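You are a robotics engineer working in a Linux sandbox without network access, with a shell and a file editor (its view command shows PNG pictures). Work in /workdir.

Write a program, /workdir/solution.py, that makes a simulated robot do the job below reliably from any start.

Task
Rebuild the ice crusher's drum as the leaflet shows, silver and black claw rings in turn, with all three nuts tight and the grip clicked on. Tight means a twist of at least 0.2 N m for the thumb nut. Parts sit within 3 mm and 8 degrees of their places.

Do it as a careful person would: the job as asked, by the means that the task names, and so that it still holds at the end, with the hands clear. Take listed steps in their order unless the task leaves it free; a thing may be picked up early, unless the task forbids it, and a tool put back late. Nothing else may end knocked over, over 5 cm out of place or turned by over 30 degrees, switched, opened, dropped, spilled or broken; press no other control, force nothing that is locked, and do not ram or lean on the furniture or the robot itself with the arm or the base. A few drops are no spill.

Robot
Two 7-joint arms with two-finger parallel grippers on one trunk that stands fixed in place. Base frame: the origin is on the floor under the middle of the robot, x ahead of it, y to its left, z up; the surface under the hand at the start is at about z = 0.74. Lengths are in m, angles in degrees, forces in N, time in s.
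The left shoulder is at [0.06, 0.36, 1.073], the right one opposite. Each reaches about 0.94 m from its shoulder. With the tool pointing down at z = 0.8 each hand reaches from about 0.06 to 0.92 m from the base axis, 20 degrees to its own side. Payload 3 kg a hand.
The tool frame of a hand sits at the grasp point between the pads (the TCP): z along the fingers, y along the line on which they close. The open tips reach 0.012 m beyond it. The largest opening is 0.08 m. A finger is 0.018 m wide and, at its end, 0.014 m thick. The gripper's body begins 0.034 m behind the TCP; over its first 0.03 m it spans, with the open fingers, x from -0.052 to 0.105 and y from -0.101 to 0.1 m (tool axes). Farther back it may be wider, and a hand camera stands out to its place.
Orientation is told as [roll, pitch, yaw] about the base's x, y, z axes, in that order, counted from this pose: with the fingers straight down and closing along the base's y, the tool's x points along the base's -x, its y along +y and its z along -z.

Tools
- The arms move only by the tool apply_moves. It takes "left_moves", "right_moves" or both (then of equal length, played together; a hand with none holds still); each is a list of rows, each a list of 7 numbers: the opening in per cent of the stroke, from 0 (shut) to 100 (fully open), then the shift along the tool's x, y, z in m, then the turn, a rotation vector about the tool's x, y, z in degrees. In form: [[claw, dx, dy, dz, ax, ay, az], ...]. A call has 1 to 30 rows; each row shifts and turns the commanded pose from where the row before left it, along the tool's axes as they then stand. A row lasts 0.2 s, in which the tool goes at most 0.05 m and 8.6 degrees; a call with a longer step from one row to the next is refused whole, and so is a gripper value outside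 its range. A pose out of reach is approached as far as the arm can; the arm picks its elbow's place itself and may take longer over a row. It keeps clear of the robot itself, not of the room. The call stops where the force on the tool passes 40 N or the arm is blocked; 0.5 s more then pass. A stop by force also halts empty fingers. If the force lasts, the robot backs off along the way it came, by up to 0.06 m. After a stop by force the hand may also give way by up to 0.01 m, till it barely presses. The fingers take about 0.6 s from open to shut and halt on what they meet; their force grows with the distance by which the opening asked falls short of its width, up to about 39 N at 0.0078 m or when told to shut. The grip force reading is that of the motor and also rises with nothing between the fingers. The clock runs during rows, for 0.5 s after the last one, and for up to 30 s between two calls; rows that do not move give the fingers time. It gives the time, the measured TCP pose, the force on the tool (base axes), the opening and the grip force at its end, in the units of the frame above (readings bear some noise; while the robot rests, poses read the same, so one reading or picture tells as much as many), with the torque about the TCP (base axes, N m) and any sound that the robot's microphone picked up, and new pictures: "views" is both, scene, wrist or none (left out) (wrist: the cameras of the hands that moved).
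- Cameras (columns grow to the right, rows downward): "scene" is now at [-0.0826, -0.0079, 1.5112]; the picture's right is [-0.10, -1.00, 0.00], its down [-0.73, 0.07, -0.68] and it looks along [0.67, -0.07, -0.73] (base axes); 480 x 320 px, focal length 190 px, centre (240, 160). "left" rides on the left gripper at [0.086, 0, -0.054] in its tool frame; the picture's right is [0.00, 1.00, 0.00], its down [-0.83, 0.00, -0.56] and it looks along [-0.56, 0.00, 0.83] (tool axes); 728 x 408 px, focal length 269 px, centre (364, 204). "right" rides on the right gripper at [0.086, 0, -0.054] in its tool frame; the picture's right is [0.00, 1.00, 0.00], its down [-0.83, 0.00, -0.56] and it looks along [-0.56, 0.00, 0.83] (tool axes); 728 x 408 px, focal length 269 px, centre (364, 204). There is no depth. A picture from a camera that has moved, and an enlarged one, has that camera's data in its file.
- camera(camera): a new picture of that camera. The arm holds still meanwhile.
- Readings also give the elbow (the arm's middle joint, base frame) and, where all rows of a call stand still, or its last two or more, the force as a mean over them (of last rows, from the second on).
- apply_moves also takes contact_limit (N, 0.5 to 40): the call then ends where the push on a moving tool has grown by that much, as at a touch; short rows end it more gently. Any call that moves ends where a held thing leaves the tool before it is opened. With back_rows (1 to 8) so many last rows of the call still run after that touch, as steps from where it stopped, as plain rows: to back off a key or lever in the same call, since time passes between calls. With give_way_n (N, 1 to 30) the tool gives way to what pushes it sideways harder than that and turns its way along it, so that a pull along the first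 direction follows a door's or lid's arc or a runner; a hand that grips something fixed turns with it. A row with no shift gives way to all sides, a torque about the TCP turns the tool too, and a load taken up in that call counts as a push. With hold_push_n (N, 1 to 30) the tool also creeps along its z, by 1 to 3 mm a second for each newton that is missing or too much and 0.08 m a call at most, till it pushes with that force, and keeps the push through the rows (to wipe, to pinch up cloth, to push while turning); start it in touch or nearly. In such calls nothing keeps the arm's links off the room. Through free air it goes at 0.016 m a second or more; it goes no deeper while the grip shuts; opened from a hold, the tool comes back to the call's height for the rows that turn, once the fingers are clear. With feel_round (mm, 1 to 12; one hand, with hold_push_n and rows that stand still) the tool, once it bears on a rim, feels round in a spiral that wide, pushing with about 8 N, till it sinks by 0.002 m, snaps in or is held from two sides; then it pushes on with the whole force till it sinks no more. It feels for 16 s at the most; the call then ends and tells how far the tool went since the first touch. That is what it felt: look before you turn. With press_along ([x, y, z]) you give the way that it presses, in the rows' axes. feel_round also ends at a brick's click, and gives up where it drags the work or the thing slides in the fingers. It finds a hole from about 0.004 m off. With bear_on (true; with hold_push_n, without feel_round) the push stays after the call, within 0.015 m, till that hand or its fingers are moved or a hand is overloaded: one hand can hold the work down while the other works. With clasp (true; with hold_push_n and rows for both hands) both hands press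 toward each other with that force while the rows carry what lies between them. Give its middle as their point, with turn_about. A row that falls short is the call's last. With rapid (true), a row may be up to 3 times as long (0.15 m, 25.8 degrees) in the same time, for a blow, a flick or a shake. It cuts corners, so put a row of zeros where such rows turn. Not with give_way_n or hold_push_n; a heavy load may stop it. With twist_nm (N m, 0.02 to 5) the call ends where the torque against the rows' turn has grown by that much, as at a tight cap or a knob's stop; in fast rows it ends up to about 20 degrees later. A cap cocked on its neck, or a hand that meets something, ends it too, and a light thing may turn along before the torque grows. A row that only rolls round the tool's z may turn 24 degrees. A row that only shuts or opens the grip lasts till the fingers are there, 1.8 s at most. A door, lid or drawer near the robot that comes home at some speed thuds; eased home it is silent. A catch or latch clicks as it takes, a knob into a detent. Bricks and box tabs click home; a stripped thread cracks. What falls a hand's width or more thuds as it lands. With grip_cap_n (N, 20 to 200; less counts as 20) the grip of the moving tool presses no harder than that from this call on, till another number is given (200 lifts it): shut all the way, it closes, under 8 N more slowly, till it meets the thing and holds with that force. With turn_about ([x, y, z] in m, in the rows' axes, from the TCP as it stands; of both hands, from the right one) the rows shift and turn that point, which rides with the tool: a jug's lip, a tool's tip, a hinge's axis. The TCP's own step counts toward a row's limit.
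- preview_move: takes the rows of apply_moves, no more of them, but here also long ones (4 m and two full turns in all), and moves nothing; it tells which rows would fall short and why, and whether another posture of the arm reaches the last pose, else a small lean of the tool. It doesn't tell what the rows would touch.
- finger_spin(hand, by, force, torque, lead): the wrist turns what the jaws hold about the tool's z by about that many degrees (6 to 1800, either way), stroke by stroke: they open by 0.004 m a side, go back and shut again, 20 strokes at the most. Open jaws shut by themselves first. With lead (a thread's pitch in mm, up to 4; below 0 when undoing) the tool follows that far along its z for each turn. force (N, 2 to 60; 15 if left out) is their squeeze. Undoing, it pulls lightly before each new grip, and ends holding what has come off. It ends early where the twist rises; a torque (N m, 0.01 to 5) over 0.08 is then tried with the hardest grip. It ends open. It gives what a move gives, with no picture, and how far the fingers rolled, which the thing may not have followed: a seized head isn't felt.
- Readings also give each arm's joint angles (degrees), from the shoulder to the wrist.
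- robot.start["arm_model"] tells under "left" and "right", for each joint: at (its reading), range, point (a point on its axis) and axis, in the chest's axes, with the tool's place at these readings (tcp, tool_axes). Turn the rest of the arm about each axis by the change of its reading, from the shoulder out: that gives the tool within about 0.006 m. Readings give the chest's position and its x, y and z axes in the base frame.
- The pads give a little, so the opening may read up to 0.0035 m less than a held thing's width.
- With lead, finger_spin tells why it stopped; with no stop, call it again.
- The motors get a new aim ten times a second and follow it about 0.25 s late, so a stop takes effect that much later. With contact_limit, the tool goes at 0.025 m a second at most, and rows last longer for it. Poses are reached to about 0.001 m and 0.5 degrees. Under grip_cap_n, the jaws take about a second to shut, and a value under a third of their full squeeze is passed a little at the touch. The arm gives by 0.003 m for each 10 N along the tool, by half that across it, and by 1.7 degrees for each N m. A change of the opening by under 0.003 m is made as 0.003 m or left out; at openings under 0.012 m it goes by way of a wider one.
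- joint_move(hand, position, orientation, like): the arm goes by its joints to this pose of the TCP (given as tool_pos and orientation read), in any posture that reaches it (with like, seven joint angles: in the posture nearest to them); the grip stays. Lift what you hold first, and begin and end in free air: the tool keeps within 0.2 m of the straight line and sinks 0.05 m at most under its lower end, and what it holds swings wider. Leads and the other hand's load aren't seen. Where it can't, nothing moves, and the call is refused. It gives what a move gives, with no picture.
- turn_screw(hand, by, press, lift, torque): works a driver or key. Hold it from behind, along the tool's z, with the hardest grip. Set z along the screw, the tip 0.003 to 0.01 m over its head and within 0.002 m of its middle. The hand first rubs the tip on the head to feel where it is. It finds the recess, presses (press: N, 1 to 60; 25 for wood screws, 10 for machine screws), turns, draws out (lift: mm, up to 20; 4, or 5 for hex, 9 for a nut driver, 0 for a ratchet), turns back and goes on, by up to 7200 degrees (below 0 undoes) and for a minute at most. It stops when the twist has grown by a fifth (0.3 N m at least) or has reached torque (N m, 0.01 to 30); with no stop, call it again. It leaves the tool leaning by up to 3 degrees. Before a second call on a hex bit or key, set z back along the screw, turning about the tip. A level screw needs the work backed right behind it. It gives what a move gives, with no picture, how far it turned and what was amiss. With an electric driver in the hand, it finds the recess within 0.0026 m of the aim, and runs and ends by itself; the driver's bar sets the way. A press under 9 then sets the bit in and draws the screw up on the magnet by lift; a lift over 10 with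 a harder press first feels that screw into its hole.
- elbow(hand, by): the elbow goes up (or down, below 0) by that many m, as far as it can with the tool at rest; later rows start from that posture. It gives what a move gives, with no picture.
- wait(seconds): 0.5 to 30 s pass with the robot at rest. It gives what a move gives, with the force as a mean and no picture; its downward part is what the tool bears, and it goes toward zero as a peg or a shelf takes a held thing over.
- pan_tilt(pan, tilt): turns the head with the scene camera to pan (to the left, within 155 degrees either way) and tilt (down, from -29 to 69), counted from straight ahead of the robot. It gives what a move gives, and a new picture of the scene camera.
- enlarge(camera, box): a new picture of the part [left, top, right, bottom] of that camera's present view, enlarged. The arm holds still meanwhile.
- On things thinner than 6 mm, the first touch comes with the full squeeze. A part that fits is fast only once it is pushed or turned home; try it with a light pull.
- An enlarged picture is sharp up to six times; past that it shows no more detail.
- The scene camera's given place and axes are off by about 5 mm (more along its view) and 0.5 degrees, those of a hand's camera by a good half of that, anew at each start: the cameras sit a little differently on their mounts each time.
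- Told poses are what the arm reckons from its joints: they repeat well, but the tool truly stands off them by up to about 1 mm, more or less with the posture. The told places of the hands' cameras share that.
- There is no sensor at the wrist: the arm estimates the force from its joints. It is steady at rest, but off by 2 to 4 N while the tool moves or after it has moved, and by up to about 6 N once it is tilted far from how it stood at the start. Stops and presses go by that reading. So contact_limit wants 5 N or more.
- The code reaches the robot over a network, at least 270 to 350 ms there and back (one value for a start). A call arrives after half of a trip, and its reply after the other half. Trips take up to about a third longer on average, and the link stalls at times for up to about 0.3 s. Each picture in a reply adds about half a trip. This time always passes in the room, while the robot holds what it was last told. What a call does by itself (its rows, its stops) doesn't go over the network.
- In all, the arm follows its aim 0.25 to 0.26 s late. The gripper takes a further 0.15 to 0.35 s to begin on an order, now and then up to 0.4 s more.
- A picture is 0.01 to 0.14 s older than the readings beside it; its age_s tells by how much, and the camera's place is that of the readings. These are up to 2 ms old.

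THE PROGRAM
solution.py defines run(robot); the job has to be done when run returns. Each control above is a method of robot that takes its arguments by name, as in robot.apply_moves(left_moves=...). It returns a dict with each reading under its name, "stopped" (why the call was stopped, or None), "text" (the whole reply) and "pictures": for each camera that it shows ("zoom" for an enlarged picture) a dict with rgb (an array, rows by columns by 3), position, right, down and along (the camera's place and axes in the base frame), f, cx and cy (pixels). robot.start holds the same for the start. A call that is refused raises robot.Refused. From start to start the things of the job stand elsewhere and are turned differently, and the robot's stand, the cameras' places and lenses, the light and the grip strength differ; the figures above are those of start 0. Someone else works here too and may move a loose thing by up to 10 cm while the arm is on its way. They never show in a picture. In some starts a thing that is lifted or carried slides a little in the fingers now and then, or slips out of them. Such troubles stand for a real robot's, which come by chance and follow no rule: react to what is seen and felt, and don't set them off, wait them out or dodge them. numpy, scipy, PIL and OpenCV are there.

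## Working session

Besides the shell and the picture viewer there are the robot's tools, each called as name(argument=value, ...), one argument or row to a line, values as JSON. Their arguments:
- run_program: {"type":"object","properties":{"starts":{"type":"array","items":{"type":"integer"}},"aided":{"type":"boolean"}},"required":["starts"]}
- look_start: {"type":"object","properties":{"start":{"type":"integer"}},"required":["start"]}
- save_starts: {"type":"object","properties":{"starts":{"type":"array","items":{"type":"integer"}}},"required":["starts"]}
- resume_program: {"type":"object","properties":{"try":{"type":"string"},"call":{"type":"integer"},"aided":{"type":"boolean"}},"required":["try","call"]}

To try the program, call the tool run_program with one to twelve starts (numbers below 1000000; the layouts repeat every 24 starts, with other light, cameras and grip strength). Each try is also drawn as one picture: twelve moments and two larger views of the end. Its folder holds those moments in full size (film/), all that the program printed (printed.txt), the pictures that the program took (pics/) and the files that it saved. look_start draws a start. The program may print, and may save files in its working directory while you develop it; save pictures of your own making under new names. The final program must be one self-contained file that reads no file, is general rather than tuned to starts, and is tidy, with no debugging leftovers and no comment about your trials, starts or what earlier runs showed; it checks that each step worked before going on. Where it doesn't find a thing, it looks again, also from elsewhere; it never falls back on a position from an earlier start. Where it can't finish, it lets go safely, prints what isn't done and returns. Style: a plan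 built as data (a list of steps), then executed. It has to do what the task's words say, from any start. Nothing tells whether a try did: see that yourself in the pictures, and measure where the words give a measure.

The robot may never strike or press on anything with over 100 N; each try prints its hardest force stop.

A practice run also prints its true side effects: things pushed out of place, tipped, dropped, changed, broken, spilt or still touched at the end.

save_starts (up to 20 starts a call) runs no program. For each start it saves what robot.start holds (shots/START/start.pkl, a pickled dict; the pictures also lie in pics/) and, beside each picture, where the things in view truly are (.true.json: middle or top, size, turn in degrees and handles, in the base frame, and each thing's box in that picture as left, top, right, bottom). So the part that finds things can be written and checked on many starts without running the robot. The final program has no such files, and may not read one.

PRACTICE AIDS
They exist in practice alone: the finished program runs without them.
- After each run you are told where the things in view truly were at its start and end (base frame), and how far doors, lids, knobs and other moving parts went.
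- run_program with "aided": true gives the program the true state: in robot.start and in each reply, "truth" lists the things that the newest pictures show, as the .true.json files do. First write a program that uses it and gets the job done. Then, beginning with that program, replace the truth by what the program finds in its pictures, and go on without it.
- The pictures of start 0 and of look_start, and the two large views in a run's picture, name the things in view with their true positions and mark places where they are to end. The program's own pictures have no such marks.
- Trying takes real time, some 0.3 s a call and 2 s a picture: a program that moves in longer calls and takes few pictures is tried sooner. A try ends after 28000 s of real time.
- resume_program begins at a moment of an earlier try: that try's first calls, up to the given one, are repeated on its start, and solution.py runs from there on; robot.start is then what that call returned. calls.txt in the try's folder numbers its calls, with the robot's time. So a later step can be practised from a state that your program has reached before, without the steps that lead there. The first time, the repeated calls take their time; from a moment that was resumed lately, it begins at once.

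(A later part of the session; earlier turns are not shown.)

```bash
cd /workdir && cat src/g_job.py
```

```text
# ---------------------------------------------------------------- the plan

class Step(NamedTuple):
    name: str
    kind: Kind
    shape: Shape
    seat: np.ndarray    # where the part ends, in the base's frame
    tip: float          # the top of the post that it goes on
    threaded: float     # the height from which the post guides it home
    finish: str         # slide, press or screw

    @property
    def most_lean(self):
        return 0 if self.finish == "screw" else 30

    @property
    def slack(self):
        """How far above its seat the part may be seen. What goes on both rods is drawn down by their nuts."""
        return (4.5 if self.kind in (COMB, PLATE) else 2.5) * MM


SHAFT, RODS, PIN = 0.1375, 0.1055, 0.137
CRANK_SEAT = shift(z=0.1075)


def level_steps(level):
    colour, shape = (("silver", SILVER), ("black", BLACK))[level % 2]
    return [Step(f"{colour} ring {level + 1}", RING, shape, shift(z=0.014 * level), SHAFT, 0.102, "slide"),
            Step(f"comb {level + 1}", COMB, COMB.shape, shift(0.047, 0, 0.014 * level), RODS, 0.095, "slide")]


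PLAN = [
    *(step for level in range(6) for step in level_steps(level)),
    Step("top plate", PLATE, PLATE.shape, shift(z=0.084), SHAFT, 0.097, "slide"),
    Step("bush", BUSH, BUSH.shape, shift(z=0.094), SHAFT, 0.101, "press"),
    Step("first rod nut", NUT, NUT.shape, shift(0.047, 0.030, 0.094), RODS, RODS - 0.0035, "screw"),
    Step("second rod nut", NUT, NUT.shape, shift(0.047, -0.030, 0.094), RODS, RODS - 0.0035, "screw"),
    Step("crank", CRANK, CRANK.shape, CRANK_SEAT, SHAFT, 0.112, "slide"),
    Step("thumb nut", NUT, NUT.shape, shift(z=0.1255), SHAFT, SHAFT - 0.0035, "screw"),
    Step("grip", GRIP, GRIP.shape, shift(-0.080, 0, 0.1165), PIN, 0.128, "press"),
]
PITCH, SNUG, TIGHT = 1.25 * MM, 0.32, 0.48
PUSHES = ((15, 0.003), (28, 0.003), (40, 0.003), (40, 0.005))   # the force in N, and the step that sets the speed
TRAVEL, STAND_OFF, HOVER = 0.955, 0.06, SHAFT + 0.035
LONGEST_SLIDE = {RING: 0.088, COMB: 0.078}      # from higher up they land hard
MEETING_PLACE, TURNING_PLACES = (0.54, 0.0, 1.04), [(0.52, 0.22, 1.12), (0.50, 0.28, 1.12), (0.57, 0.28, 1.17), (0.47, 0.25, 1.08)]
TRIES = 8
SURVEYS = [     # two rows of pictures, each as x, spin and lean, and their distances to the side
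    (((0.44, 0, 20), (0.64, 0, 15)), (0.10, 0.17, 0.24, 0.31)),
    (((0.54, 0, 20), (0.82, 180, -20)), (0.04, 0.11, 0.18, 0.25)),
    (((0.38, 0, 20), (0.72, 180, -20)), (0.17, 0.24, 0.31, 0.38)),
]
WAYS = {"home": 0.0, "over": 4.0, "aside": 3.0}     # what it costs to go on from a grasp in each way
HOME, ASIDE = {"home": 0.0}, {"aside": 0.0}
PLAYS = ((0.012, 0.0), (0.007, 0.4), (0.004, 1.5))  # how much wider than the part the fingers open, and at what cost
MOST_CROWDING = 7.0
SHOVES = np.vstack([ngon(length, 16) for length in (0.06, 0.03, 0.015)]) @ np.eye(2, 3)
LEANS = np.vstack([(0, 0), *(ngon(lean, 8 + lean // 2, lean) for lean in range(5, 51, 5))]) @ np.eye(2, 3)


# ---------------------------------------------------------------- moving about and looking

def raised(T, *others):
    """T lifted till the hand, turned as in any of these poses, passes over the posts."""
    tilt = np.radians(min(90, max(angle(S[:3, 2], -UP) for S in (T, *others))))
    height = TRAVEL + max(0.0, 0.105 * np.sin(tilt) - 0.036 * np.cos(tilt) - 0.012)
    return shift(z=max(0.0, height - T[2, 3])) @ T


def unhindered(stopped):
    if stopped:
        raise Trouble(f"the hand was stopped on its way: {stopped}")


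class Bench:
    """Both hands, and what they know of the table."""

    def __init__(self, robot):
        self.hands = [Hand(robot, "left"), Hand(robot, "right")]
        self.base, self.loose, self.done = None, [], []
        self.nest = None        # where the base belongs, while it stands elsewhere
        self.misses = []        # the poses at which the fingers failed in this step
        self.lost = []          # where the hands were in trouble since all parts were last seen
        self.tries = 0          # how often this step has failed
        self.at_post = False    # whether this step's part has been brought to its post
        self.mat = self.clutter = np.zeros((0, 3))

    def other(self, hand):
        return self.hands[hand is self.hands[0]]

    def route(self, hand, goal):
        """Up, across and down to the goal, swinging toward the robot if something tall stands in the way."""
        first, last = raised(hand.aim, goal), raised(goal, hand.aim)
        tall = self.clutter[self.clutter[:, 2] > TRAVEL - 0.05]
        routes = [[first, shift(-pull) @ first, shift(-pull) @ last, last] for pull in (0.0, 0.06, 0.12)]
        room = lambda route: min(0.02, *(clearance(T, STROKE, tall) for T in hand.path(route, 0.04, 15)))
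        return [*max(routes, key=room), goal]

    def swing(self, hand, goal):
        """Turn the hand a long way, to point as it does in the goal, high up on its own side."""
        for place in TURNING_PLACES:
            start, end = (pose(T[:3, :3], np.multiply(place, (1, hand.sign, 1))) for T in (hand.aim, goal))
            unhindered(hand.sweep(raised(hand.aim), start))
            with suppress(Refusal):
                return unhindered(hand.swing(end, hand.posture(goal)[1]))
        raise Trouble(f"the {hand.side} arm finds no way round")

    def travel(self, hand, goal, opening=None):
        if hand.offering:
            self.swing(hand, goal)
            hand.offering = False
        distance, degrees = apart(hand.aim, goal)
        unhindered(hand.sweep(*([goal] if distance < 0.02 and degrees < 10 else self.route(hand, goal)), opening=opening))

    def park(self, hand):
        if not hand.parked:
            self.travel(hand, hand.rest)

    def go(self, hand, goal, opening=None):
        """Bring a hand to a pose in free air, with the other one out of its way."""
        self.park(self.other(hand))
        self.travel(hand, goal, opening)

    def calibrate(self):
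        for hand in self.hands:
            for x, lean in ((0.45, 20), (0.35, 30), (0.50, 10)):
                self.go(hand, upright((x, 0.22 * hand.sign, 1.0), lean=(0, lean, 0)))
                if hand.calibrate():
                    break
            else:
                raise Trouble(f"the {hand.side} camera does not show its fingers")

    def built(self):
        return [Part(STAND, self.base)] + [Part(step.kind, self.base @ step.seat, step.shape) for step in self.done]

    def nest_points(self):
        top = [(x, y, -0.008 * (abs(x - 0.007) > 0.063 or abs(y) > 0.05 or self.nest is not None))
               for x in np.arange(-0.066, 0.082, 0.004) for y in np.arange(-0.06, 0.061, 0.004)]
        return put(self.base if self.nest is None else self.nest, top)

    def blocks(self, but=None):
        return [(part.shape, part.pose) for part in self.built() if part.kind is not but]

    def look_along(self, hand, x, spin, lean, sides):
        """A row of pictures from above, with the camera at this x and these distances to the hand's own side."""
        tool, views = upright((0, 0, 0), spin, (0, lean, 0)), []
        for side in sides:
            station = shift(*(x, side * hand.sign, 1.08) - (tool @ CAMERA_IN_TOOL)[:3, 3]) @ tool
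            self.go(hand, station, STROKE)
            views.append(hand.look(blocks=self.blocks() if self.done else []))
            views[-1].station = hand, station
        return views

    def look_closer(self, part, views):
        """These views again, enlarged round the part."""
        close = []
        for view in views:
            self.go(*view.station, STROKE)
            close.append(view.station[0].look_at(part.shape, part.pose, 0.02, self.blocks() if self.done else []))
        return close

    def likely_places(self):
        """Where a part that has got lost may lie: on the base, on the drum, or where a hand was in trouble."""
        top = max([0.0] + [step.seat[2, 3] + 0.008 for step in self.done])
        on_base = [put(self.base, (0.01, 0, z)) for z in sorted({-0.014, 0.0, min(top, 0.094), top})] if self.base is not None else []
        return on_base + [np.r_[place[:2], TABLE + z] for place in self.lost[-2:] for z in (0.01, 0.025)]

    def survey(self, caught=None):
        """Find the base, the loose parts, the mat and the clutter. While parts are missing, look again from other places."""
        to_do, rows, found = PLAN[len(self.done) + bool(caught):], [], []
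        known = (self.built() if self.done else []) + ([caught] if caught else [])
        earlier = self.loose + ([] if self.done or self.base is None else [Part(STAND, self.base)])
        wanted = Counter([STAND] * (not self.done) + [step.kind for step in to_do])
        for lines, sides in SURVEYS:
            fresh = [self.look_along(hand, *line, sides[::order]) for hand in self.hands for line, order in zip(lines, (-1, 1))]
            rows += fresh
            found += find_parts(sum(fresh, []), wanted - Counter(part.kind for part in found), known + found, earlier,
                                self.likely_places(), self.look_closer)
            self.base = next((part.pose for part in found if part.kind is STAND), self.base)
            if len(found) == sum(wanted.values()):
                self.lost = []
                break
        rings = sorted((part for part in found if part.kind is RING), key=lambda ring: ring.darkest)
        for rank, ring in enumerate(rings):
            ring.dye(rank < sum(step.shape is BLACK for step in to_do) if len(rings) == wanted[RING] else ring.darkest < -1.6)
        self.loose, self.mat = [part for part in found if part.kind is not STAND], find_mat(sum(rows, []))
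        if self.base is None or not len(self.mat):
            raise Trouble("the base is not to be seen")
        self.clutter = find_clutter([pair for row in rows for pair in zip(row, row[1:])], found + known, self.mat)

    def strays(self):
        """The loose parts that lie on the base or reach over it, the uppermost first."""
        def over(part):
            points = put(inv(self.base), part.points())
            return ((points > (*BASE.low[:2], -2 * MM)) & (points < BASE.high)).all(1).any()

        return sorted(filter(over, self.loose), key=lambda part: -part.middle[2])

    def inspect(self, hand, part):
        """Measure a loose part from near by."""
        view = hand.look_at(part.shape, part.pose, 0.012, [] if part.kind is STAND else self.blocks())
        fit = best_lie(part.shape, [part.pose @ twin for twin in part.kind.twins], [view], (9, 9, 0), (2.5, 1.5, 0.7, 0.4))
        if fit.score < 0.4:
            raise Trouble(f"the {part.kind.name} is not where it was seen")
        part.pose = fit.pose
        part.settle()

    def in_hand(self, hand, blocks=(), least=0.3):
        """Measure how the hand's load sits in the fingers; the fit has to reach the least score."""
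        shape, held = hand.load.shape, hand.load.pose
        view = hand.look_at(shape, hand.pose @ held, 0.008, blocks)
        fit = Fit(shape, view.tool @ held, [view], spread(2, 4))
        if fit.score < 0.6:
            twisted = [held @ turn("z", a) for a in (0, -10, 10)] + [turn("z", a) @ held for a in (-25, 25)]
            starts = [view.tool @ turn("y", a) @ T for a in (0, -10, 10, -20, 20) for T in twisted]
            fits = [Fit(shape, aligned(shape, T, [view], (6, 6, 6)), [view], spread(3, 6), most=200) for T in starts]
            fit = max(fit, *fits, key=lambda f: f.score)
        if fit.score < least:
            raise Trouble("the part is not to be seen in the hand")
        hand.load.pose = inv(view.tool) @ fit.pose

    def find_base(self, hand, blocks=()):
        """The base as this hand sees it from where it is. One picture tells little of depth, so its height is averaged."""
        low = 0.014 * sum(done.kind is RING for done in self.done) - 0.014
        around = put(self.base, [(x, y, z) for x in (-0.03, 0.07) for y in (-0.045, 0.045) for z in (low, 0.14)])
        view = hand.look(around, [*self.blocks(but=STAND), *blocks])
        fit = Fit(BASE, aligned(BASE, self.base, [view], (4, 4, 0), step=0.5), [view], spread(2, 0.25, 0.7, 1.0), (1.5, 0.7, 0.4))
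        if fit.score < 0.35:
            return self.base
        hand.heights.append(fit.pose[2, 3])
        ray = put(fit.pose, (0, 0, RODS)) - view.eye
        base = shift(*ray / ray[2] * (np.mean(hand.heights) - fit.pose[2, 3])) @ fit.pose
        self.base = levelled(base, put(base, (0, 0, RODS)))
        return base

    def find_seat(self, step, hand, blocks=()):
        """Measure the step's post; returns the pose of the seat on it."""
        base = self.find_base(hand, blocks)
        if step.kind is not GRIP:
            return base @ step.seat
        view = hand.look_at(CRANK.shape, self.base @ CRANK_SEAT, 0.008, [*self.blocks(but=CRANK), *blocks])
        fit = max((Fit(CRANK.shape, self.base @ CRANK_SEAT @ turn("z", a), [view], spread(1, 1, 3), (2, 1, 0.5))
                   for a in range(-14, 15, 2)), key=lambda f: f.score)
        if fit.score < 0.35:
            raise Trouble("the crank's pin is not to be seen")
        return fit.pose @ inv(CRANK_SEAT) @ step.seat

    def on_post(self, step, hand, seat, least):
        """Where the step's part is seen: on its seat with at least this score, or clearly caught above it; else None."""
        shape, corners, span = step.shape, put(seat, step.shape.corners(0.008)), step.tip - step.seat[2, 3] + 0.006

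        def best(rises, cants, doubt):
            view = hand.look(np.vstack([corners, corners + rises[-1] * UP]), self.blocks())
            fits = [Fit(shape, shift(z=rise) @ seat @ cant, [view], doubt, (2.5, 1, 0.5), most=200) for rise in rises for cant in cants]
            return max(((fit.score, fit.pose) for fit in fits if fit.pose[2, 3] > seat[2, 3] - 3.5 * MM), key=lambda f: f[0], default=(0, None))

        score, seated = best(np.array([-2, 0, 2]) * MM, [LEVEL_POSE], spread(0.5, 1, 3, 2))
        if score < 0.6:
            caught_score, caught = best(np.arange(0, span, 0.003), tilts([0], [0]) + tilts([7, 14], (0, 90, 180, 270)), spread(2, 4, 4, 2))
            if caught_score > max(0.55, score + 0.1):
                return caught
        return seated if score > least else None


# ---------------------------------------------------------------- choosing a grasp

class Planner(Bench):
    """Works out how to get at a part."""

    def hazards(self, part):
        """What the hand has to keep off at this part, the two tall sorts first."""
        near = lambda points, reach: points[np.linalg.norm(points[:, :2] - part.middle[:2], axis=1) < reach]
        table = np.stack(np.meshgrid(*[np.arange(-0.16, 0.16, 0.006)] * 2, [0]), -1).reshape(-1, 3) + (*part.middle[:2], TABLE)
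        ground = np.vstack([near(table, 0.06), table[::4], near(self.mat, 0.06), near(self.mat[::29], 0.16)])
        others = np.vstack([self.nest_points()] + [p.points()[::3] for p in self.loose if p is not part])
< truncated lines 278-562 >
... = Part(kind, upright(spot, spin) @ turn("y", lean) @ hand.load.pose, shape)
            part.pose = shift(*spot - (*part.middle[:2], part.foot[2])) @ part.pose
            tilt, tool = apart(levelled(part.pose, spot, kind is GRIP), part.pose)[1], part.pose @ inv(hand.load.pose)
            swing = abs(hand.unwound(tool) - hand.unwound(hand.aim))
            options.append((tilt / 12 + abs(lean) / 45 + swing / 300 + hand.effort(tool), tool))
        hazards = self.hazards(part)
        tools = cheapest(options, lambda tool: crowding(tool, hand.width + 0.012, hazards[kind is STAND:3] + hazards[4:]))
        tool = next((T for _, T in tools if hand.reaches(raised(T), T)), None)
        if tool is None:
            raise Trouble(f"there is no place for the {kind.name}")
        self.go(hand, shift(z=0.04) @ tool)
        for _ in range(2):
            if hand.holding and hand.pose[2, 3] > tool[2, 3] + 3 * MM:
                hand.move(shift(z=-3 * MM) @ tool, contact_limit=7, step=0.004, settle=1)
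        part.pose = hand.carried
        part.pose = levelled(part.pose, part.foot, kind is GRIP)
        part.settle()
        if kind is STAND:
            self.base = part.pose
        else:
            self.loose.append(part)
        self.release(hand)
        return part

    @staticmethod
    def release(hand):
        hand.jaws(hand.width + 0.012)
        hand.move(hand.aim @ shift(z=-STAND_OFF), step=0.02)

    def hold_base(self):
        """Take the bare base by the square of its shaft, and measure that hold. Returns the hand."""
        base, hand = Part(STAND, self.base), self.hands[int(self.nest_points()[:, 1].mean() < 0)]
        choices = [Choice(base, hand, Grasp(upright((0, 0, 0.12), a), 8.3 * MM, 0, 0, ()), 0, 0.016, "aside") for a in ALONG_X]
        choice = min(choices, key=lambda choice: hand.effort(choice.tool))
        self.go(hand, choice.tool @ shift(z=-STAND_OFF), 0.045)
        self.inspect(hand, base)
        self.grip(choice)
        self.in_hand(hand)
        if self.nest is None:
            self.nest = levelled(hand.carried, hand.carried[:3, 3])
        hand.move(shift(z=0.02) @ hand.aim, step=0.005)
        return hand

    def nestle(self, hover):
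        """Put the base back into its nest. One corner dips in first and is drawn against the two cleats beside it."""
        hand, dipped = self.hold_base(), about((BASE.high[0], *BASE.low[1:]), turn("x", 4) @ turn("y", 2.5))
        self.go(hand, shift(z=0.012) @ self.nest @ inv(hand.load.pose))
        self.in_hand(hand)
        way = [((-2, 4, 9), dipped), ((-2, 4, hover), dipped), ((-2, -3, hover), dipped), ((1, -3, hover), dipped),
               ((1, -3, hover), LEVEL_POSE), ((0.5, -1, -1), LEVEL_POSE)]
        hand.move(*(self.nest @ shift(*np.array(at) * MM) @ tilt @ inv(hand.load.pose) for at, tilt in way),
                  step=0.002, contact_limit=20, settle=1)
        self.in_hand(hand)
        if not np.less(apart(hand.carried, self.nest), (2.2 * MM, 1.5)).all():
            raise Trouble("the base has not gone back into its nest")
        self.base, self.nest = self.nest, None
        self.release(hand)

    def make_room(self):
        """While the posts are bare, bring out the parts that the drum would hem in, if need be with the base set aside."""
        self.survey()
        for step, part in self.hemmed_in():
            choice = self.choose(step, [part], ASIDE)
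            if choice is None and self.nest is None:
                self.set_down(self.hold_base())
                choice = self.choose(step, [part], ASIDE)
            if choice and self.tries < TRIES / 2:
                choice = self.close_in(step, choice, ASIDE)
                self.take(choice)
                self.set_down(choice.hand)
        if self.nest is not None:
            self.nestle(1 + (self.tries + 1) % 3)

    def approach(self, step, parts, ways):
        """Bring a hand to the best of these loose parts; returns that choice. If none can be taken, one is shoved instead."""
        choice = self.choose(step, parts, ways)
        shove = self.choose(step, parts, None) if choice is None or len(self.misses) >= 2 else None
        if shove:
            return self.shove(self.close_in(step, shove, None))
        if choice is None:
            raise Trouble(f"there is no way to take the {step.kind.name}")
        return self.close_in(step, choice, ways)

    def clear_base(self, keep=None):
        """Set aside what lies on the base, down to a part of the shape to keep."""
        for _ in range(4):
            stray = next(iter(self.strays()), None)
            if stray is None or stray.shape is keep:
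                return
            choice = self.approach(next(step for step in PLAN if step.shape is stray.shape), [stray], ASIDE)
            if choice:
                self.take(choice)
                self.set_down(choice.hand)

    def pick(self, step):
        """Get a loose part into a hold that is fit to bring it home, one on or by the base first. Returns the hand."""
        part = None
        for _ in range(6):
            self.clear_base(step.shape)
            parts = [loose for loose in self.loose if loose.shape is step.shape]
            if not parts:
                raise Trouble(f"no {step.kind.name} for it is to be seen")
            close = [loose for loose in parts if np.linalg.norm((loose.middle - self.base[:3, 3])[:2]) < 0.11]
            first = [stray for stray in self.strays() if stray in parts] or [part] * (part in parts) or close * (self.tries < TRIES / 2)
            choice = self.approach(step, first or parts, WAYS)
            if choice:
                self.take(choice)
                if choice.onward != "aside":
                    return choice.hand if choice.onward == "home" else self.hand_over(step, choice.hand)
                part = self.set_down(choice.hand)
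        raise Trouble(f"the {step.kind.name} does not come into a fit hold")

    def pick_caught(self, step, part):
        """Take hold again of a part that has caught on its post. Returns the hand."""
        self.clear_base()
        choice = self.choose(step, [part], HOME)
        if choice is None:
            raise Trouble(f"there is no way to take the {step.kind.name}")
        choice = self.close_in(step, choice, HOME)
        self.take(choice)
        return choice.hand

    def let_go(self):
        """Get both hands empty and out of the way."""
        for hand in sorted(self.hands, key=lambda h: h.holding):
            if not hand.holding and not hand.parked:
                hand.move(hand.aim @ shift(z=-0.05), step=0.02)
            for _ in range(3):
                try:
                    if hand.holding:
                        self.set_down(hand)
                    self.park(hand)
                    break
                except Trouble:
                    hand.move(raised(hand.aim))
                    hand.lift_elbow()


# ---------------------------------------------------------------- putting in place

class Job(Handler):
    """Carries out the steps of the plan."""

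    def lower(self, hand, lowest, slack):
        """Lower the hand to this pose, coaxing its load where it catches; tells whether it got there within the slack."""
        def wiggle():
            hand.push(8, *(about(hand.carried[:3, 3], turn("z", a)) @ hand.aim for a in (4, -4, 0)), twist_nm=0.4)

        for coax in (None, lambda: hand.push(10), wiggle, lambda: hand.push(10, feel_round=2)):
            if coax:
                coax()
                lowest = shift(z=min(0.0, lowest[2, 3] - hand.pose[2, 3])) @ hand.pose
            hand.move(lowest, step=0.005, contact_limit=8, settle=1)
            hand.check_hold()
            if hand.pose[2, 3] < lowest[2, 3] + slack:
                return True
        return False

    def put_on(self, step, hand):
        """Thread the held part on its post and lower it as far as the hand can go. Returns its seat.

        What goes on both rods is canted, so that the hole next to the fingers enters first and draws the other into line.
        """
        height, bottom, both_rods = step.seat[2, 3], step.seat[2, 3] + step.shape.low[2], step.kind in (COMB, PLATE)
        for _ in range(4):
            tool = self.seated(step, hand, hand.load.pose, hand.pose)
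            self.go(hand, shift(z=HOVER - bottom) @ tool)
            self.in_hand(hand, self.blocks())
            seat = self.find_seat(step, hand, [(step.shape, hand.carried)])
            spin = heading((inv(seat) @ tool @ hand.load.pose)[:3, 0])
            tool = seat @ turn("z", spin - wrap(spin, step.kind.period)) @ inv(hand.load.pose)
            rise = self.release_height(tool, hand.width + 0.006) + 0.5 * MM
            base, entry = seat @ inv(step.seat), shift(z=step.tip - bottom) @ tool
            side = np.sign(put(inv(base), tool[:3, 3])[1]) * both_rods
            entry = base @ about((0.047, 0.03 * side, RODS), turn("x", -2.7 * side)) @ inv(base) @ entry
            hand.move(shift(z=0.005) @ entry, step=0.02, contact_limit=12, settle=1)
            if both_rods:
                if not self.lower(hand, shift(z=-0.007) @ entry, 3 * MM):
                    continue
                tool = shift(*gap(hand.aim, entry)[:2]) @ tool
                hand.move(shift(z=hand.aim[2, 3] - tool[2, 3] - 1 * MM) @ tool, contact_limit=12)
            if self.lower(hand, shift(z=rise) @ tool, max(1 * MM, step.threaded + 1 * MM - height - rise)):
                if both_rods:
                    self.in_hand(hand, self.blocks())
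                if not both_rods or angle(hand.carried[:3, 2], UP) < 5 and hand.carried[2, 3] < base[2, 3] + RODS - 0.006:
                    return seat
        raise Trouble("it does not go on its post")

    def withdraw(self, step, hand):
        """Let go of the part on its post and lift the hand clear."""
        if hand.holding:
            hand.jaws(hand.width + 0.006)
        clear = self.base[2, 3] + max(HOVER, step.seat[2, 3] + 0.07) + 0.02
        hand.move(shift(z=max(0.0, clear - hand.aim[2, 3])) @ hand.aim, settle=1)

    def slide(self, step, hand, seat, part):
        """The part slides home by itself."""
        self.withdraw(step, hand)

    def press(self, step, hand, seat, part):
        """Push the part home with the finger ends, harder each time. The grip has to click; the bush makes no sound."""
        self.withdraw(step, hand)
        top = put(seat, step.shape.high * UP) + 0.012 * UP
        tool = upright(top, spin_and_lean(hand.aim)[0])
        self.travel(hand, shift(z=max(0.06, hand.aim[2, 3] - top[2])) @ tool,
                    0.016 if step.tip > step.seat[2, 3] + step.shape.high[2] else 0.0)
        hand.move(shift(z=part[2, 3] - seat[2, 3] + 0.004) @ tool, step=0.02, contact_limit=10, settle=1)
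        clicked = lambda: step.kind is GRIP and any(either.clicked for either in self.hands)
        for newtons, speed in PUSHES:
            hand.move(shift(z=-0.035) @ tool, step=speed, contact_limit=newtons)
            if clicked() or step.kind is BUSH and newtons == 40 and hand.pose[2, 3] < top[2] + 3 * MM:
                break
        self.withdraw(step, hand)
        if step.kind is GRIP and not clicked():
            raise Trouble("it has not clicked")

    def screw(self, step, hand, seat, part):
        """Run the nut down till the twist rises, and tighten it. Tells whether it was felt to come tight."""
        def spin(degrees, torque):
            sunk = seat[2, 3] + 0.0145 - hand.pose[2, 3]
            if sunk > 1 * MM and not hand.holding:
                hand.move(shift(z=sunk) @ hand.pose)
            return hand.spin(degrees, PITCH, torque)

        if not hand.holding:
            nut = Part(NUT, upright(part[:3, 3], spin_and_lean(hand.aim)[0]) @ inv(DOWN))
            choice = Choice(nut, hand, Grasp(upright((0, 0, 0.0145)), 26.7 * MM, 0, 0, ()), 0, 0.012, "home")
            self.travel(hand, shift(z=STAND_OFF) @ choice.tool, choice.opening)
            self.grip(choice)
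            if part[2, 3] > seat[2, 3] + step.slack:
                hand.spin(-720, PITCH, TIGHT)
                hand.jaws(0)
                hand.push(8)
        tight = False
        for _ in range(3):
            if tight or not any(spin(1800, SNUG) for _ in range(4)):
                break
            tight = spin(200, TIGHT) or spin(90, SNUG)
        self.withdraw(step, hand)
        return tight

    def sight(self, step):
        """Look for the step's part on its post, from several sides. Returns a hand above it, the seat and the part's pose."""
        place = put(self.base @ step.seat, (0, 0, 0))
        hand = self.hands[int(place[1] < 0)]
        for spin in (0, 60, -60):
            self.go(hand, upright((*place[:2], self.base[2, 3] + 0.2), spin), 0.05)
            seat = self.find_seat(step, hand)
            part = self.on_post(step, hand, seat, 0.5)
            if part is not None:
                break
        return hand, seat, part

    def attempt(self, step):
        """One try at a step. A later try first looks at the post, if the part got so far, and else at the whole table."""
        hand, seat, part = self.sight(step) if self.at_post else (None, None, None)
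        above = part is not None and step.finish == "slide" and part[2, 3] > seat[2, 3] + step.slack
        caught = Part(step.kind, part, step.shape) if above else None
        if self.tries > bool(caught) and (part is None or caught):
            self.survey(caught)
        if part is None or caught:
            self.at_post = bool(caught)
            hand = self.pick_caught(step, caught) if caught else self.pick(step)
            self.at_post = True
            seat, part = self.put_on(step, hand), hand.carried
            if step.finish == "press" and hand.stretch(upright(seat[:3, 3] + 0.11 * UP)) > 0.9:
                self.withdraw(step, hand)
                hand, seat, part = self.sight(step)
            if part is None:
                raise Trouble("it is not on its post")
        felt_home = getattr(self, step.finish)(step, hand, seat, part)
        part = self.on_post(step, hand, seat, 0.5 if felt_home else 0.38)
        if not felt_home if part is None else part[2, 3] > seat[2, 3] + step.slack:
            raise Trouble("it is not on its seat")

    def persist(self, name, work):
        """Do a piece of work, in several tries if need be."""
        self.misses, self.at_post = [], False
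        for hand in self.hands:
            hand.clicked = False
        for self.tries in range(TRIES):
            try:
                return work()
            except (Trouble, ValueError, IndexError, cv2.error) as trouble:
                print(f"{name}: {trouble}")
                self.lost += [hand.pose[:3, 3] for hand in self.hands if not hand.parked]
                self.let_go()
        raise Trouble(f"{name} failed {TRIES} times")

    def do(self, step):
        self.persist(step.name, lambda: self.attempt(step))
        self.done.append(step)
```

```bash
cd /workdir && cat src/f_grasp.py src/h_run.py
```

```text
# ---------------------------------------------------------------- grasps

class Grasp(NamedTuple):
    tool: np.ndarray    # in the part's frame
    width: float
    lean: float         # between the tool's axis and the part's
    cost: float
    skews: tuple        # by how much the hand may come in turned; the part swings into line as the fingers shut


def pinches(centre, width, spins, cost=0.0, backs=(3, 5, 7, 8, 9.5), skews=(), frame=LEVEL_POSE):
    """Grasps on two opposite faces: spun about the frame's axis, leaned about the closing line, and drawn back (mm)."""
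    tools = [(shift(*np.array(centre) * MM) @ frame @ upright((0, 0, 0), spin) @ turn("y", lean) @ shift(z=-back * MM), back)
             for spin in spins for lean in range(-165, 181, 15) for back in backs]
    return [Grasp(tool, width * MM, round(angle(tool[:3, 2], -UP)), cost + 0.03 * back, (0, *skews)) for tool, back in tools]


def by_faces(centres, thickness):
    """Grasps on top and bottom, for a flat part that stands on its edge."""
    return [grasp for centre in centres for grasp in pinches(centre, thickness, ALONG_Y, 1.5, (3, 7, 10), SLIGHT, ON_SIDE)]


def ring_grasps(phase):
    """By the hub's flats or corners, or across the tips of two claws."""
    return (pinches((0, 0, 11.5), 26, range(30, 360, 60), 0, (7, 8)) + pinches((0, 0, 11.5), 26, range(0, 360, 60), 0.6, (7, 8))
            + pinches((0, 0, 2.5), 68, range(phase + 14, phase + 374, 60), 3.0, (6, 10)))


ALL_ROUND, ALONG_X, ALONG_Y = range(0, 360, 15), (90, 270), (0, 180)
SLIGHT, WIDE = (-15, 15), (-15, 15, -30, 30, -42, 42)
GRASPS = {
    SILVER: ring_grasps(30),
    BLACK: ring_grasps(0),
    COMB.shape: [grasp for x, y, width, spins, cost, skews in (
        (0, -22, 16, ALONG_X, 0.0, SLIGHT), (0, 27, 16, ALONG_X, 0.3, SLIGHT), (0, -30, 16, ALONG_X, 0.5, WIDE[:4]),
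        (0, 33, 16, ALONG_X, 1.5, WIDE[:4]), (0, -34, 16, ALONG_X, 1.5, WIDE[:4]),
        (0, 0, 76, ALONG_Y, 2.0, ()), (-5, 0, 76, ALONG_Y, 2.5, ()), (5, 0, 76, ALONG_Y, 2.5, ()))
        for grasp in pinches((x, y, 7), width, spins, cost, (3, 5, 7, 8, 9.5, 12), skews)]
    + by_faces([(0, y, 7) for y in (-34, -26, 26, 34)], 14),
    PLATE.shape: (pinches((22, 0, 5), 40, ALONG_Y, skews=SLIGHT) + pinches((0, 0, 5), 40, ALONG_Y, 0.5, skews=SLIGHT)
                  + pinches((47, 33, 5), 18, ALONG_X, 1.0, skews=SLIGHT) + pinches((47, -33, 5), 18, ALONG_X, 1.0, skews=SLIGHT)
                  + by_faces([(-14, -14, 5), (-14, 14, 5), (50, 0, 5), (47, -33, 5), (47, 33, 5)], 10)),
    BUSH.shape: pinches((0, 0, 6.5), 28, ALL_ROUND, backs=(5, 7.5, 9.5)),
    NUT.shape: (pinches((0, 0, 6), 26.7, ALL_ROUND, backs=(5, 8, 9.5))
                + pinches((0, 0, 6), 12, ALONG_Y, 1.0, (5, 9.5), SLIGHT, ON_SIDE)),
    CRANK.shape: (pinches((0, 0, 9), 24, ALONG_Y, 0, (5, 8)) + pinches((0, 0, 9), 24, (30, 150, 210, 330), 0.5, (5, 8))
                  + pinches((0, 0, 9), 24, (45, 135, 225, 315), 1.0, (5, 8, 12))
                  + pinches((-24, 0, 4.5), 15.3, ALONG_Y, 2.0, skews=WIDE[:4])
                  + pinches((-50, 0, 4.5), 16.2, ALONG_Y, 3.0, skews=WIDE[:4])
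                  + by_faces([(x, 0, 4.5) for x in (-30, -45, -60)], 9)),
    GRIP.shape: (pinches((0, 0, 12), 22, ALL_ROUND, 0.0, (3.3, 5)) + pinches((0, 0, 29), 22, ALL_ROUND, 0.1, (3.3, 5, 7.5))
                 + pinches((0, 0, 20), 22, ALL_ROUND, 0.3, (3.3, 7.5), WIDE)
                 + pinches((0, 0, 6), 22, ALL_ROUND, 1.0, (3.3, 7.5), WIDE) + pinches((0, 0, 33), 22, ALL_ROUND, 1.0, (7.5,), WIDE)
                 + pinches((0, 0, 20), 40, ALONG_Y, 1.0, (3.3, 7.5, 11), WIDE[:4], ON_SIDE)),
}


class Choice(NamedTuple):
    """A way to take a part, and where it goes from there: home, over to the other hand, or aside. Or a way to push it."""
    part: Part
    hand: Hand
    grasp: Grasp
    skew: float
    play: float
    onward: str
    push: np.ndarray = None

    @property
    def tool(self):
        tool = self.part.pose @ self.grasp.tool
        return about(put(tool, (0, 0, 6 * MM)), turn("z", self.skew)) @ tool if self.skew else tool

    @property
    def opening(self):
        skew = np.radians(abs(self.skew))
        return min(STROKE, (self.grasp.width + 0.018 * np.sin(skew)) / np.cos(skew) + self.play)


def crowding(tool, opening, hazards, most=np.inf):
    """The cost of bringing the open hand to this pose. A hazard is points, and for margins (mm) the cost per mm inside."""
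    cost = 0.0
    for points, margins in hazards:
        room = clearance(tool, opening, points, 0.06) / MM if cost < most else np.inf
        cost += sum(weight * max(0.0, margin - room) for margin, weight in margins.items())
    return cost


def cheapest(options, *surcharges, most=1000.0):
    """Options (cost, thing) in the order of their cost plus surcharges, which are worked out only where needed."""
    heap = [(cost, number, 0) for number, (cost, _) in enumerate(options)]
    heapq.heapify(heap)
    while heap and heap[0][0] < most:
        cost, number, paid = heapq.heappop(heap)
        if paid == len(surcharges):
            yield cost, options[number][1]
        else:
            heapq.heappush(heap, (cost + surcharges[paid](options[number][1]), number, paid + 1))


def run(robot):
    job = Job(robot)
    try:
        job.calibrate()
        job.persist("making room", job.make_room)
        for step in PLAN:
            job.do(step)
        print("The drum is rebuilt.")
    except Trouble as trouble:
        print(f"Stopped: {trouble}. Not done: {', '.join(step.name for step in PLAN[len(job.done):])}.")
    job.let_go()
```

```bash
cd /workdir && sed -n 275,565p src/g_job.py
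```

```text
        table = np.stack(np.meshgrid(*[np.arange(-0.16, 0.16, 0.006)] * 2, [0]), -1).reshape(-1, 3) + (*part.middle[:2], TABLE)
        ground = np.vstack([near(table, 0.06), table[::4], near(self.mat, 0.06), near(self.mat[::29], 0.16)])
        others = np.vstack([self.nest_points()] + [p.points()[::3] for p in self.loose if p is not part])
        built = np.vstack([self.nest_points()] + [p.points()[::7] for p in self.built()])
        clutter = near(self.clutter, 0.2)
        low = clutter[:, 2] < TABLE + 0.04
        return [(near(built, 0.25), {7: 0.3, 2.5: 10.0}), (clutter[~low], {16: 0.15, 6: 0.6, 0: 3.0}),
                (ground, {1.5: 3.0}), (part.points(), {3: 0.5, 1.5: 1.0}), (near(others, 0.2), {4: 0.4, 0: 1.0}), (clutter[low], {4: 0.2})]

    def seated(self, step, hand, held, near):
        """The tool's pose with the part on its seat, turned as its symmetry allows to suit the arm."""
        tools = [self.base @ step.seat @ turn("z", a) @ inv(held) for a in np.arange(0, 360, max(step.kind.period, 15))]
        return min(tools, key=lambda T: hand.effort(T) + abs(hand.unwound(T) - hand.unwound(near)) / 1000)

    def release_height(self, tool, opening):
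        """How far above this pose the hand has to stay to keep off what is built."""
        points = np.vstack([part.points()[::2] for part in self.built()])
        points, low, high = points[points[:, 2] > tool[2, 3] - 0.06], -0.2 * MM, 0.16
        while high - low > 0.2 * MM:
            rise = (low + high) / 2
            free = clearance(shift(z=rise) @ tool, opening, points, 0.1, 2 * MM) > 1.2 * MM
            low, high = (low, rise) if free else (rise, high)
        return max(high, 0.0)

    def way_home(self, step, hand, grasp, near):
        """The tool's poses over the post and at its lowest, and their cost; none if this grasp can't bring the part there."""
        seat, height = self.seated(step, hand, inv(grasp.tool), near), step.seat[2, 3]
        hover = shift(z=HOVER - height) @ seat
        rise = self.release_height(seat, grasp.width + 0.006) if hand.stretch(hover) < 1 else np.inf
        if rise > (0.5 * MM if step.finish == "screw" else step.threaded - height):
            return [], np.inf
        hard = rise > LONGEST_SLIDE.get(step.kind, np.inf)
        return [hover, shift(z=rise) @ seat], 3 * hard + 2 * hand.strain(seat) ** 6 + 3 * hand.stretch(hover) ** 2

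    def partner(self, step, taker, held, width):
        """The cost and the grasp with which the taker gets a part that the other hand holds so, and can bring it home."""
        giver = put(inv(held), hand_points(width + 0.008))
        hazards = [(giver[::37], {1: 9.0}), (giver, {2.5: 4.0, 12: 0.1}),
                   (Part(step.kind, LEVEL_POSE, step.shape).points()[::3], {1.5: 1.0})]
        options = [(grasp.cost + grasp.lean / 30, grasp) for grasp in GRASPS[step.shape] if grasp.lean <= step.most_lean]
        for cost, grasp in cheapest(options, lambda grasp: crowding(grasp.tool, grasp.width + 0.010, hazards, 6), most=6):
            if self.way_home(step, taker, grasp, taker.aim)[0]:
                return cost, grasp
        return np.inf, None

    @staticmethod
    def offered(step, held):
        """A nut goes on either way up, so the side that faces away from the hand counts as its top."""
        return held @ about(NUT.shape.middle, UPSIDE_DOWN) if step.kind is NUT and held[2, 2] < 0 else held

    def awkwardness(self, hand, tool):
        """The cost of reaching across, near the arm's limits, or to a pose that has failed before."""
        strain, stretch = hand.strain(tool), hand.stretch(tool)
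        failed = sum(np.less(apart(miss, tool), (0.012, 25)).all() for miss in self.misses)
        return 4 * max(0, -hand.sign * tool[1, 3]) + strain ** 4 + 2 * stretch ** 2 + 4 * failed if strain < 0.95 and stretch < 1 else np.inf

    def options(self, step, part, ways):
        """Every choice for this part, with what it costs in free space."""
        steepest = 48 if part.middle[2] < TABLE + 0.035 else 70
        for grasp in GRASPS[step.shape]:
            tilt = angle(part.pose[:3, :3] @ grasp.tool[:3, 2], -UP)
            skews = grasp.skews if tilt < steepest else ()
            rights = abs(grasp.tool[2, 1]) < 0.1 if step.kind is NUT else grasp.lean <= 60 and step.kind is not GRIP
            direct = "home" if grasp.lean <= step.most_lean else "over"
            onward = {way: ways[way] * (1 if rights or way == direct else 3) + grasp.lean / 30 * (way == "home")
                      for way in (direct, "aside") if way in ways}
            for skew, hand in product(skews, self.hands):
                cost = grasp.cost + tilt / 25 + abs(skew) / 15 + self.awkwardness(hand, Choice(part, hand, grasp, skew, 0, "").tool)
                for way, (play, extra) in product(onward, PLAYS):
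                    yield cost + extra + onward[way], Choice(part, hand, grasp, skew, play, way)

    def pushes(self, part):
        """Shifts for this part, each with its cost: it should get away from tall things without meeting a kerb."""
        points, things = part.points()[::5, :2], np.vstack([self.nest_points(), self.clutter, self.mat, *map(Part.points, self.built())])
        posts = put(self.base, [(0, 0, 0), (0.047, 0.03, 0), (0.047, -0.03, 0)])
        tall = [cKDTree(things[:, :2]) for things in (posts, self.clutter[self.clutter[:, 2] > TABLE + 0.04])]
        kerbs = cKDTree(things[things[:, 2] > part.foot[2] + 3 * MM, :2])

        def drawback(push):
            blocked = [(kerbs.query(points + t * push[:2])[0] < 3.5 * MM).mean() for t in np.linspace(0, 1, 7)]
            room = [min(tree.query((part.middle + push)[:2])[0], 0.14) for tree in tall]
            return 40 * (max(blocked) - blocked[0]) + 60 * (0.28 - sum(room)) + 25 * (push[0] + 0.06) + 3 * (push @ push < 0.02 ** 2)

        return [(drawback(push), push) for push in SHOVES]

    def shoves(self, part):
        """Choices to push this part with a finger's end, roughly clear of all else, with what they cost in free space."""
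        points, middle, floor = part.points()[::5], part.middle, part.foot[2]
        things, skyline = np.vstack([self.mat, *(points for points, _ in self.hazards(part)[:2])]), np.full((120, 120), TABLE)
        cells = lambda spots: tuple(np.clip((spots - middle)[:, :2] / 0.005 + 60, 0, 119).astype(int).T)
        np.maximum.at(skyline, cells(things), things[:, 2])
        tilted = Rotation.from_rotvec(LEANS, degrees=True).as_matrix()
        turns = (tilted[:, None] @ [upright((0, 0, 0), spin)[:3, :3] for spin in range(0, 360, 10)]).reshape(-1, 3, 3)
        rises = np.resize([rise for rise in (0.003, 0.008, 0.013) if rise < np.ptp(points[:, 2]) - 0.005], len(turns))
        pushes = self.pushes(part)
        for opening, side in ((0.0, 1), (STROKE, 1), (STROKE, -1)):
            ends, probes = (FINGER_END + (0, opening / 2, 0)) * (1, side, 1) @ turns.transpose(0, 2, 1), hand_points(opening)
            probes, centres = probes[scattered(probes, 150)], ends.mean(1)
            for (cost, push), hand in product(pushes, self.hands):
                way = unit(push)
                behind = ((points - middle) @ way)[np.abs((points - middle) @ np.cross(UP, way)) < 0.014].min() - 0.005
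                at = middle - centres + np.outer(behind - ((ends - centres[:, None]) @ way).max(1), way)
                at[:, 2] = floor + rises - ends[..., 2].min(1)
                free = np.flatnonzero(np.linalg.norm(at - WRIST * turns[..., 2] - hand.shoulder, axis=1) < REACH)
                for probe, moved in product(probes, (0 * push, push)):
                    spots = at[free] + turns[free] @ probe + moved
                    free = free[spots[:, 2] > skyline[cells(spots)] + 1 * MM]
                for k in free[:60]:
                    tool = pose(turns[k], at[k])
                    choice = Choice(part, hand, Grasp(inv(part.pose) @ tool, opening, 0, 0, ()), 0, 0, "shove", push)
                    yield cost + 100 * rises[k] + angle(tool[:3, 2], -UP) / 25 + self.awkwardness(hand, tool), choice

    def choices(self, step, parts, ways):
        """The choices whose crowding is bearable, the cheapest first, each with its cost and its path on to the post."""
        hazards, known = {part: self.hazards(part) for part in parts}, {}

        def once(key, work, *arguments):
            if key not in known:
                known[key] = work(*arguments)
            return known[key]

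        def squeeze(choice):
            tool, around = choice.tool, hazards[choice.part]
            cost = crowding(tool, choice.opening, around, MOST_CROWDING)
            for rise in (0.0, 0.04, 0.08)[:3 * (cost < MOST_CROWDING)]:
                cost = max(cost, crowding(shift(z=rise) @ tool @ shift(z=-STAND_OFF), max(choice.opening, 0.045), around[:2]))
            return cost if cost < MOST_CROWDING else np.inf

        def surcharge(choice):
            return once((choice.part, id(choice.grasp), choice.skew, choice.play), squeeze, choice)

        def onward(choice):
            if choice.onward == "home":
                return once((choice.hand, id(choice.grasp)), self.way_home, step, choice.hand, choice.grasp, choice.tool)
            if choice.onward == "over":
                held, taker = self.offered(step, inv(choice.grasp.tool)), self.other(choice.hand)
                return [], once((taker, *held[:3, 2:].round(4).flat), self.partner, step, taker, held, choice.grasp.width)[0] / 2
            if choice.onward == "shove":
                path, around = [shift(*choice.push * t) @ choice.tool for t in (0.33, 0.67, 1)], hazards[choice.part]
                cost = max(crowding(tool, choice.opening, around[:3] + around[4:], MOST_CROWDING) for tool in path)
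                return path, cost if cost < MOST_CROWDING else np.inf
            return [], 0.0

        options = [option for part in parts for option in (self.options(step, part, ways) if ways else self.shoves(part))]
        for cost, choice in cheapest(options, surcharge, lambda choice: onward(choice)[1]):
            yield cost, choice, onward(choice)[0]

    def choose(self, step, parts, ways):
        """The cheapest choice that the arm can carry out; None if there is none. With no ways to go on, it is a shove."""
        for _, choice, home in islice(self.choices(step, parts, ways), 60):
            self.park(self.other(choice.hand))
            if choice.hand.reaches(raised(choice.tool @ shift(z=-STAND_OFF)), choice.tool, raised(choice.tool), *home):
                return choice

    def hemmed_in(self):
        """The loose parts by the base that could not be taken in their turn, each with its step."""
        later, nest, found = copy(self), cKDTree(self.nest_points()[:, :2]), []
        later.base, later.nest = self.base if self.nest is None else self.nest, None
        for part in self.loose:
            if nest.query(part.middle[:2])[0] < 0.08:
                number = max(number for number, step in enumerate(PLAN) if step.shape is part.shape)
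                later.done, later.loose = PLAN[:number], [part]
                if next(later.choices(PLAN[number], [part], WAYS), None) is None:
                    found.append((PLAN[number], part))
        return found


# ---------------------------------------------------------------- taking hold

class Handler(Planner):
    """Picks parts up, passes them from hand to hand and sets them down."""

    def reach_in(self, choice):
        """Bring the fingers from the stand-off to their place at a part; tells whether they got there."""
        hand, tool = choice.hand, choice.tool
        hand.move(tool @ shift(z=-STAND_OFF), opening=choice.opening, settle=1)
        for _ in range(2):
            if not hand.move(tool, contact_limit=8, step=0.01, settle=1):
                break
        return apart(hand.pose, tool)[0] < 3 * MM

    def back_out(self, choice):
        self.misses.append(choice.tool)
        choice.hand.jaws(choice.opening)
        choice.hand.move(choice.tool @ shift(z=-STAND_OFF), step=0.02)
        raise Trouble(f"the fingers did not get at the {choice.part.kind.name}")

    def grip(self, choice):
        """Bring the open fingers round a part and shut them."""
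        part, hand, width = choice.part, choice.hand, choice.grasp.width
        if not (self.reach_in(choice) and width - 4.5 * MM < hand.jaws(0) < max(width, choice.opening - choice.play) + 4.5 * MM):
            self.back_out(choice)
        hand.load = Part(part.kind, inv(hand.pose) @ choice.tool @ inv(choice.grasp.tool), part.shape)

    def close_in(self, step, choice, ways):
        """Go to the chosen part and look at it from near by; returns the choice that suits what is seen there."""
        part, hazards = choice.part, self.hazards(choice.part)[:3]
        for looks_left in (2, 1, 0):
            planned, cost = choice.tool, crowding(choice.tool, choice.opening, hazards)
            self.go(choice.hand, planned @ shift(z=-STAND_OFF), max(choice.opening, 0.045))
            self.inspect(choice.hand, part)
            as_planned = np.less(apart(choice.tool, planned), (0.008, 7)).all()
            if as_planned and crowding(choice.tool, choice.opening, hazards) < cost + 2 or not looks_left:
                return choice
            choice = self.choose(step, [part], ways)
            if choice is None:
                raise Trouble(f"there is no way to get at the {part.kind.name}")

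    def take(self, choice):
        """Pick a part up, back along the hand's axis or, if it would catch so, straight up. One on its post is only gripped."""
        def snags(way):
            points = np.vstack([put(T @ inv(choice.tool), choice.part.points()) for T in hand.path(way, 0.005, 8)])
            return sum(shape.fills(put(inv(T), points)).sum() for shape, T in self.blocks())

        hand, lifted = choice.hand, shift(z=0.008) @ choice.tool
        self.grip(choice)
        if choice.part in self.loose:
            self.loose.remove(choice.part)
            hand.move(*min([lifted, lifted @ shift(z=-STAND_OFF)], [shift(z=STAND_OFF) @ lifted], key=snags), step=0.02)
        hand.check_hold()

    def shove(self, choice):
        """Push a part out of its corner, and look where it has got to."""
        if not self.reach_in(choice):
            self.back_out(choice)
        hand = choice.hand
        hand.move(shift(*choice.push) @ choice.tool, contact_limit=12, step=0.005)
        hand.move(shift(*choice.push * -0.08) @ hand.aim)
        hand.move(hand.aim @ shift(z=-STAND_OFF), step=0.02)
        self.loose.remove(choice.part)
        self.misses = []
        self.survey()

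    def hand_over(self, step, giver):
        """Pass the part to the other hand, which takes it the right way up. Returns that hand."""
        taker, load = self.other(giver), giver.load
        self.travel(giver, raised(giver.aim))
        self.in_hand(giver)
        load.pose = self.offered(step, load.pose)
        _, grasp = self.partner(step, taker, load.pose, giver.width)
        if grasp is None:
            raise Trouble("the other hand cannot get at the part")
        across = Rotation.align_vectors([(0, giver.sign, 0)], [grasp.tool[:3, 2] - load.pose[2, :3]])[0].as_matrix()
        places = [shift(*MEETING_PLACE) @ turn("y", a) @ pose(across) @ shift(*-grasp.tool[:3, 3]) for a in range(0, 360, 20)]
        place = min(places, key=lambda T: giver.posture(T @ inv(load.pose))[0] + taker.posture(T @ grasp.tool)[0])
        offer, ready = place @ inv(load.pose), place @ grasp.tool @ shift(z=-STAND_OFF)
        for hand, goal in ((taker, ready), (giver, offer)):
            hand.offering = True
            self.swing(hand, goal)
        unhindered(giver.move(offer, settle=1))
        unhindered(taker.move(shift(y=0.08 * taker.sign) @ ready, opening=max(grasp.width + 0.010, 0.045)))
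        self.in_hand(giver)
        told = giver.carried
        taker.move(told @ grasp.tool @ shift(z=-STAND_OFF), settle=1)
        taker.load = Part(load.kind, inv(taker.pose) @ told, load.shape)
        self.in_hand(taker, giver.fingers(), 0.5)
        if apart(taker.carried, told)[0] < 4 * MM:
            told = shift(*gap(taker.carried, told)[:3] / 2) @ told
        self.grip(Choice(Part(load.kind, told, load.shape), taker, grasp, 0, 0.010, "home"))
        giver.jaws(giver.width + 0.008)
        giver.move(giver.aim @ shift(z=-0.08), step=0.02)
        taker.read(giver.reply)
        taker.check_hold()
        self.park(giver)
        return taker

    def free_spot(self, hand):
        """A place with room for the hand's load, well away from the nest: on the mat or, for the base, in front of it."""
        nest, ground, radius = self.nest_points(), self.mat, hand.load.shape.radius
        if hand.load.kind is STAND:
            ground, radius = ground[ground[:, 0] < ground[:, 0].min() + 0.2] - (0.2, 0, MAT), 0.08
        things = np.vstack([part.points()[::3] for part in self.loose] + [self.clutter, nest])
        spots, on_ground = ground[::7], cKDTree(ground[:, :2])
        off_edge = np.max([on_ground.query(spots[:, :2] + side)[0] for side in ngon(radius + 0.01, 8)], axis=0)
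        room = np.minimum(cKDTree(things[:, :2]).query(spots[:, :2])[0], radius + 0.05)
        from_nest = np.minimum(np.linalg.norm(spots - nest.mean(0), axis=1), radius + 0.17)
        from_arm = np.linalg.norm(spots[:, :2] - (0.55, 0.1 * hand.sign), axis=1)
        return spots[(room + 0.3 * from_nest - 2 * off_edge - 0.1 * from_arm).argmax()]

    def set_down(self, hand):
        """Put what the hand holds on a free place, as level as the hand allows. Returns that part."""
        kind, shape = hand.load.kind, hand.load.shape
        self.travel(hand, hand.rest if hand.offering else raised(hand.aim))
        with suppress(Trouble):
            self.in_hand(hand)
        spot, options = self.free_spot(hand), []
        for spin, lean in product(range(0, 360, 30), range(-45, 46, 15)):
            part = Part(kind, upright(spot, spin) @ turn("y", lean) @ hand.load.pose, shape)
            part.pose = shift(*spot - (*part.middle[:2], part.foot[2])) @ part.pose
            tilt, tool = apart(levelled(part.pose, spot, kind is GRIP), part.pose)[1], part.pose @ inv(hand.load.pose)
            swing = abs(hand.unwound(tool) - hand.unwound(hand.aim))
```

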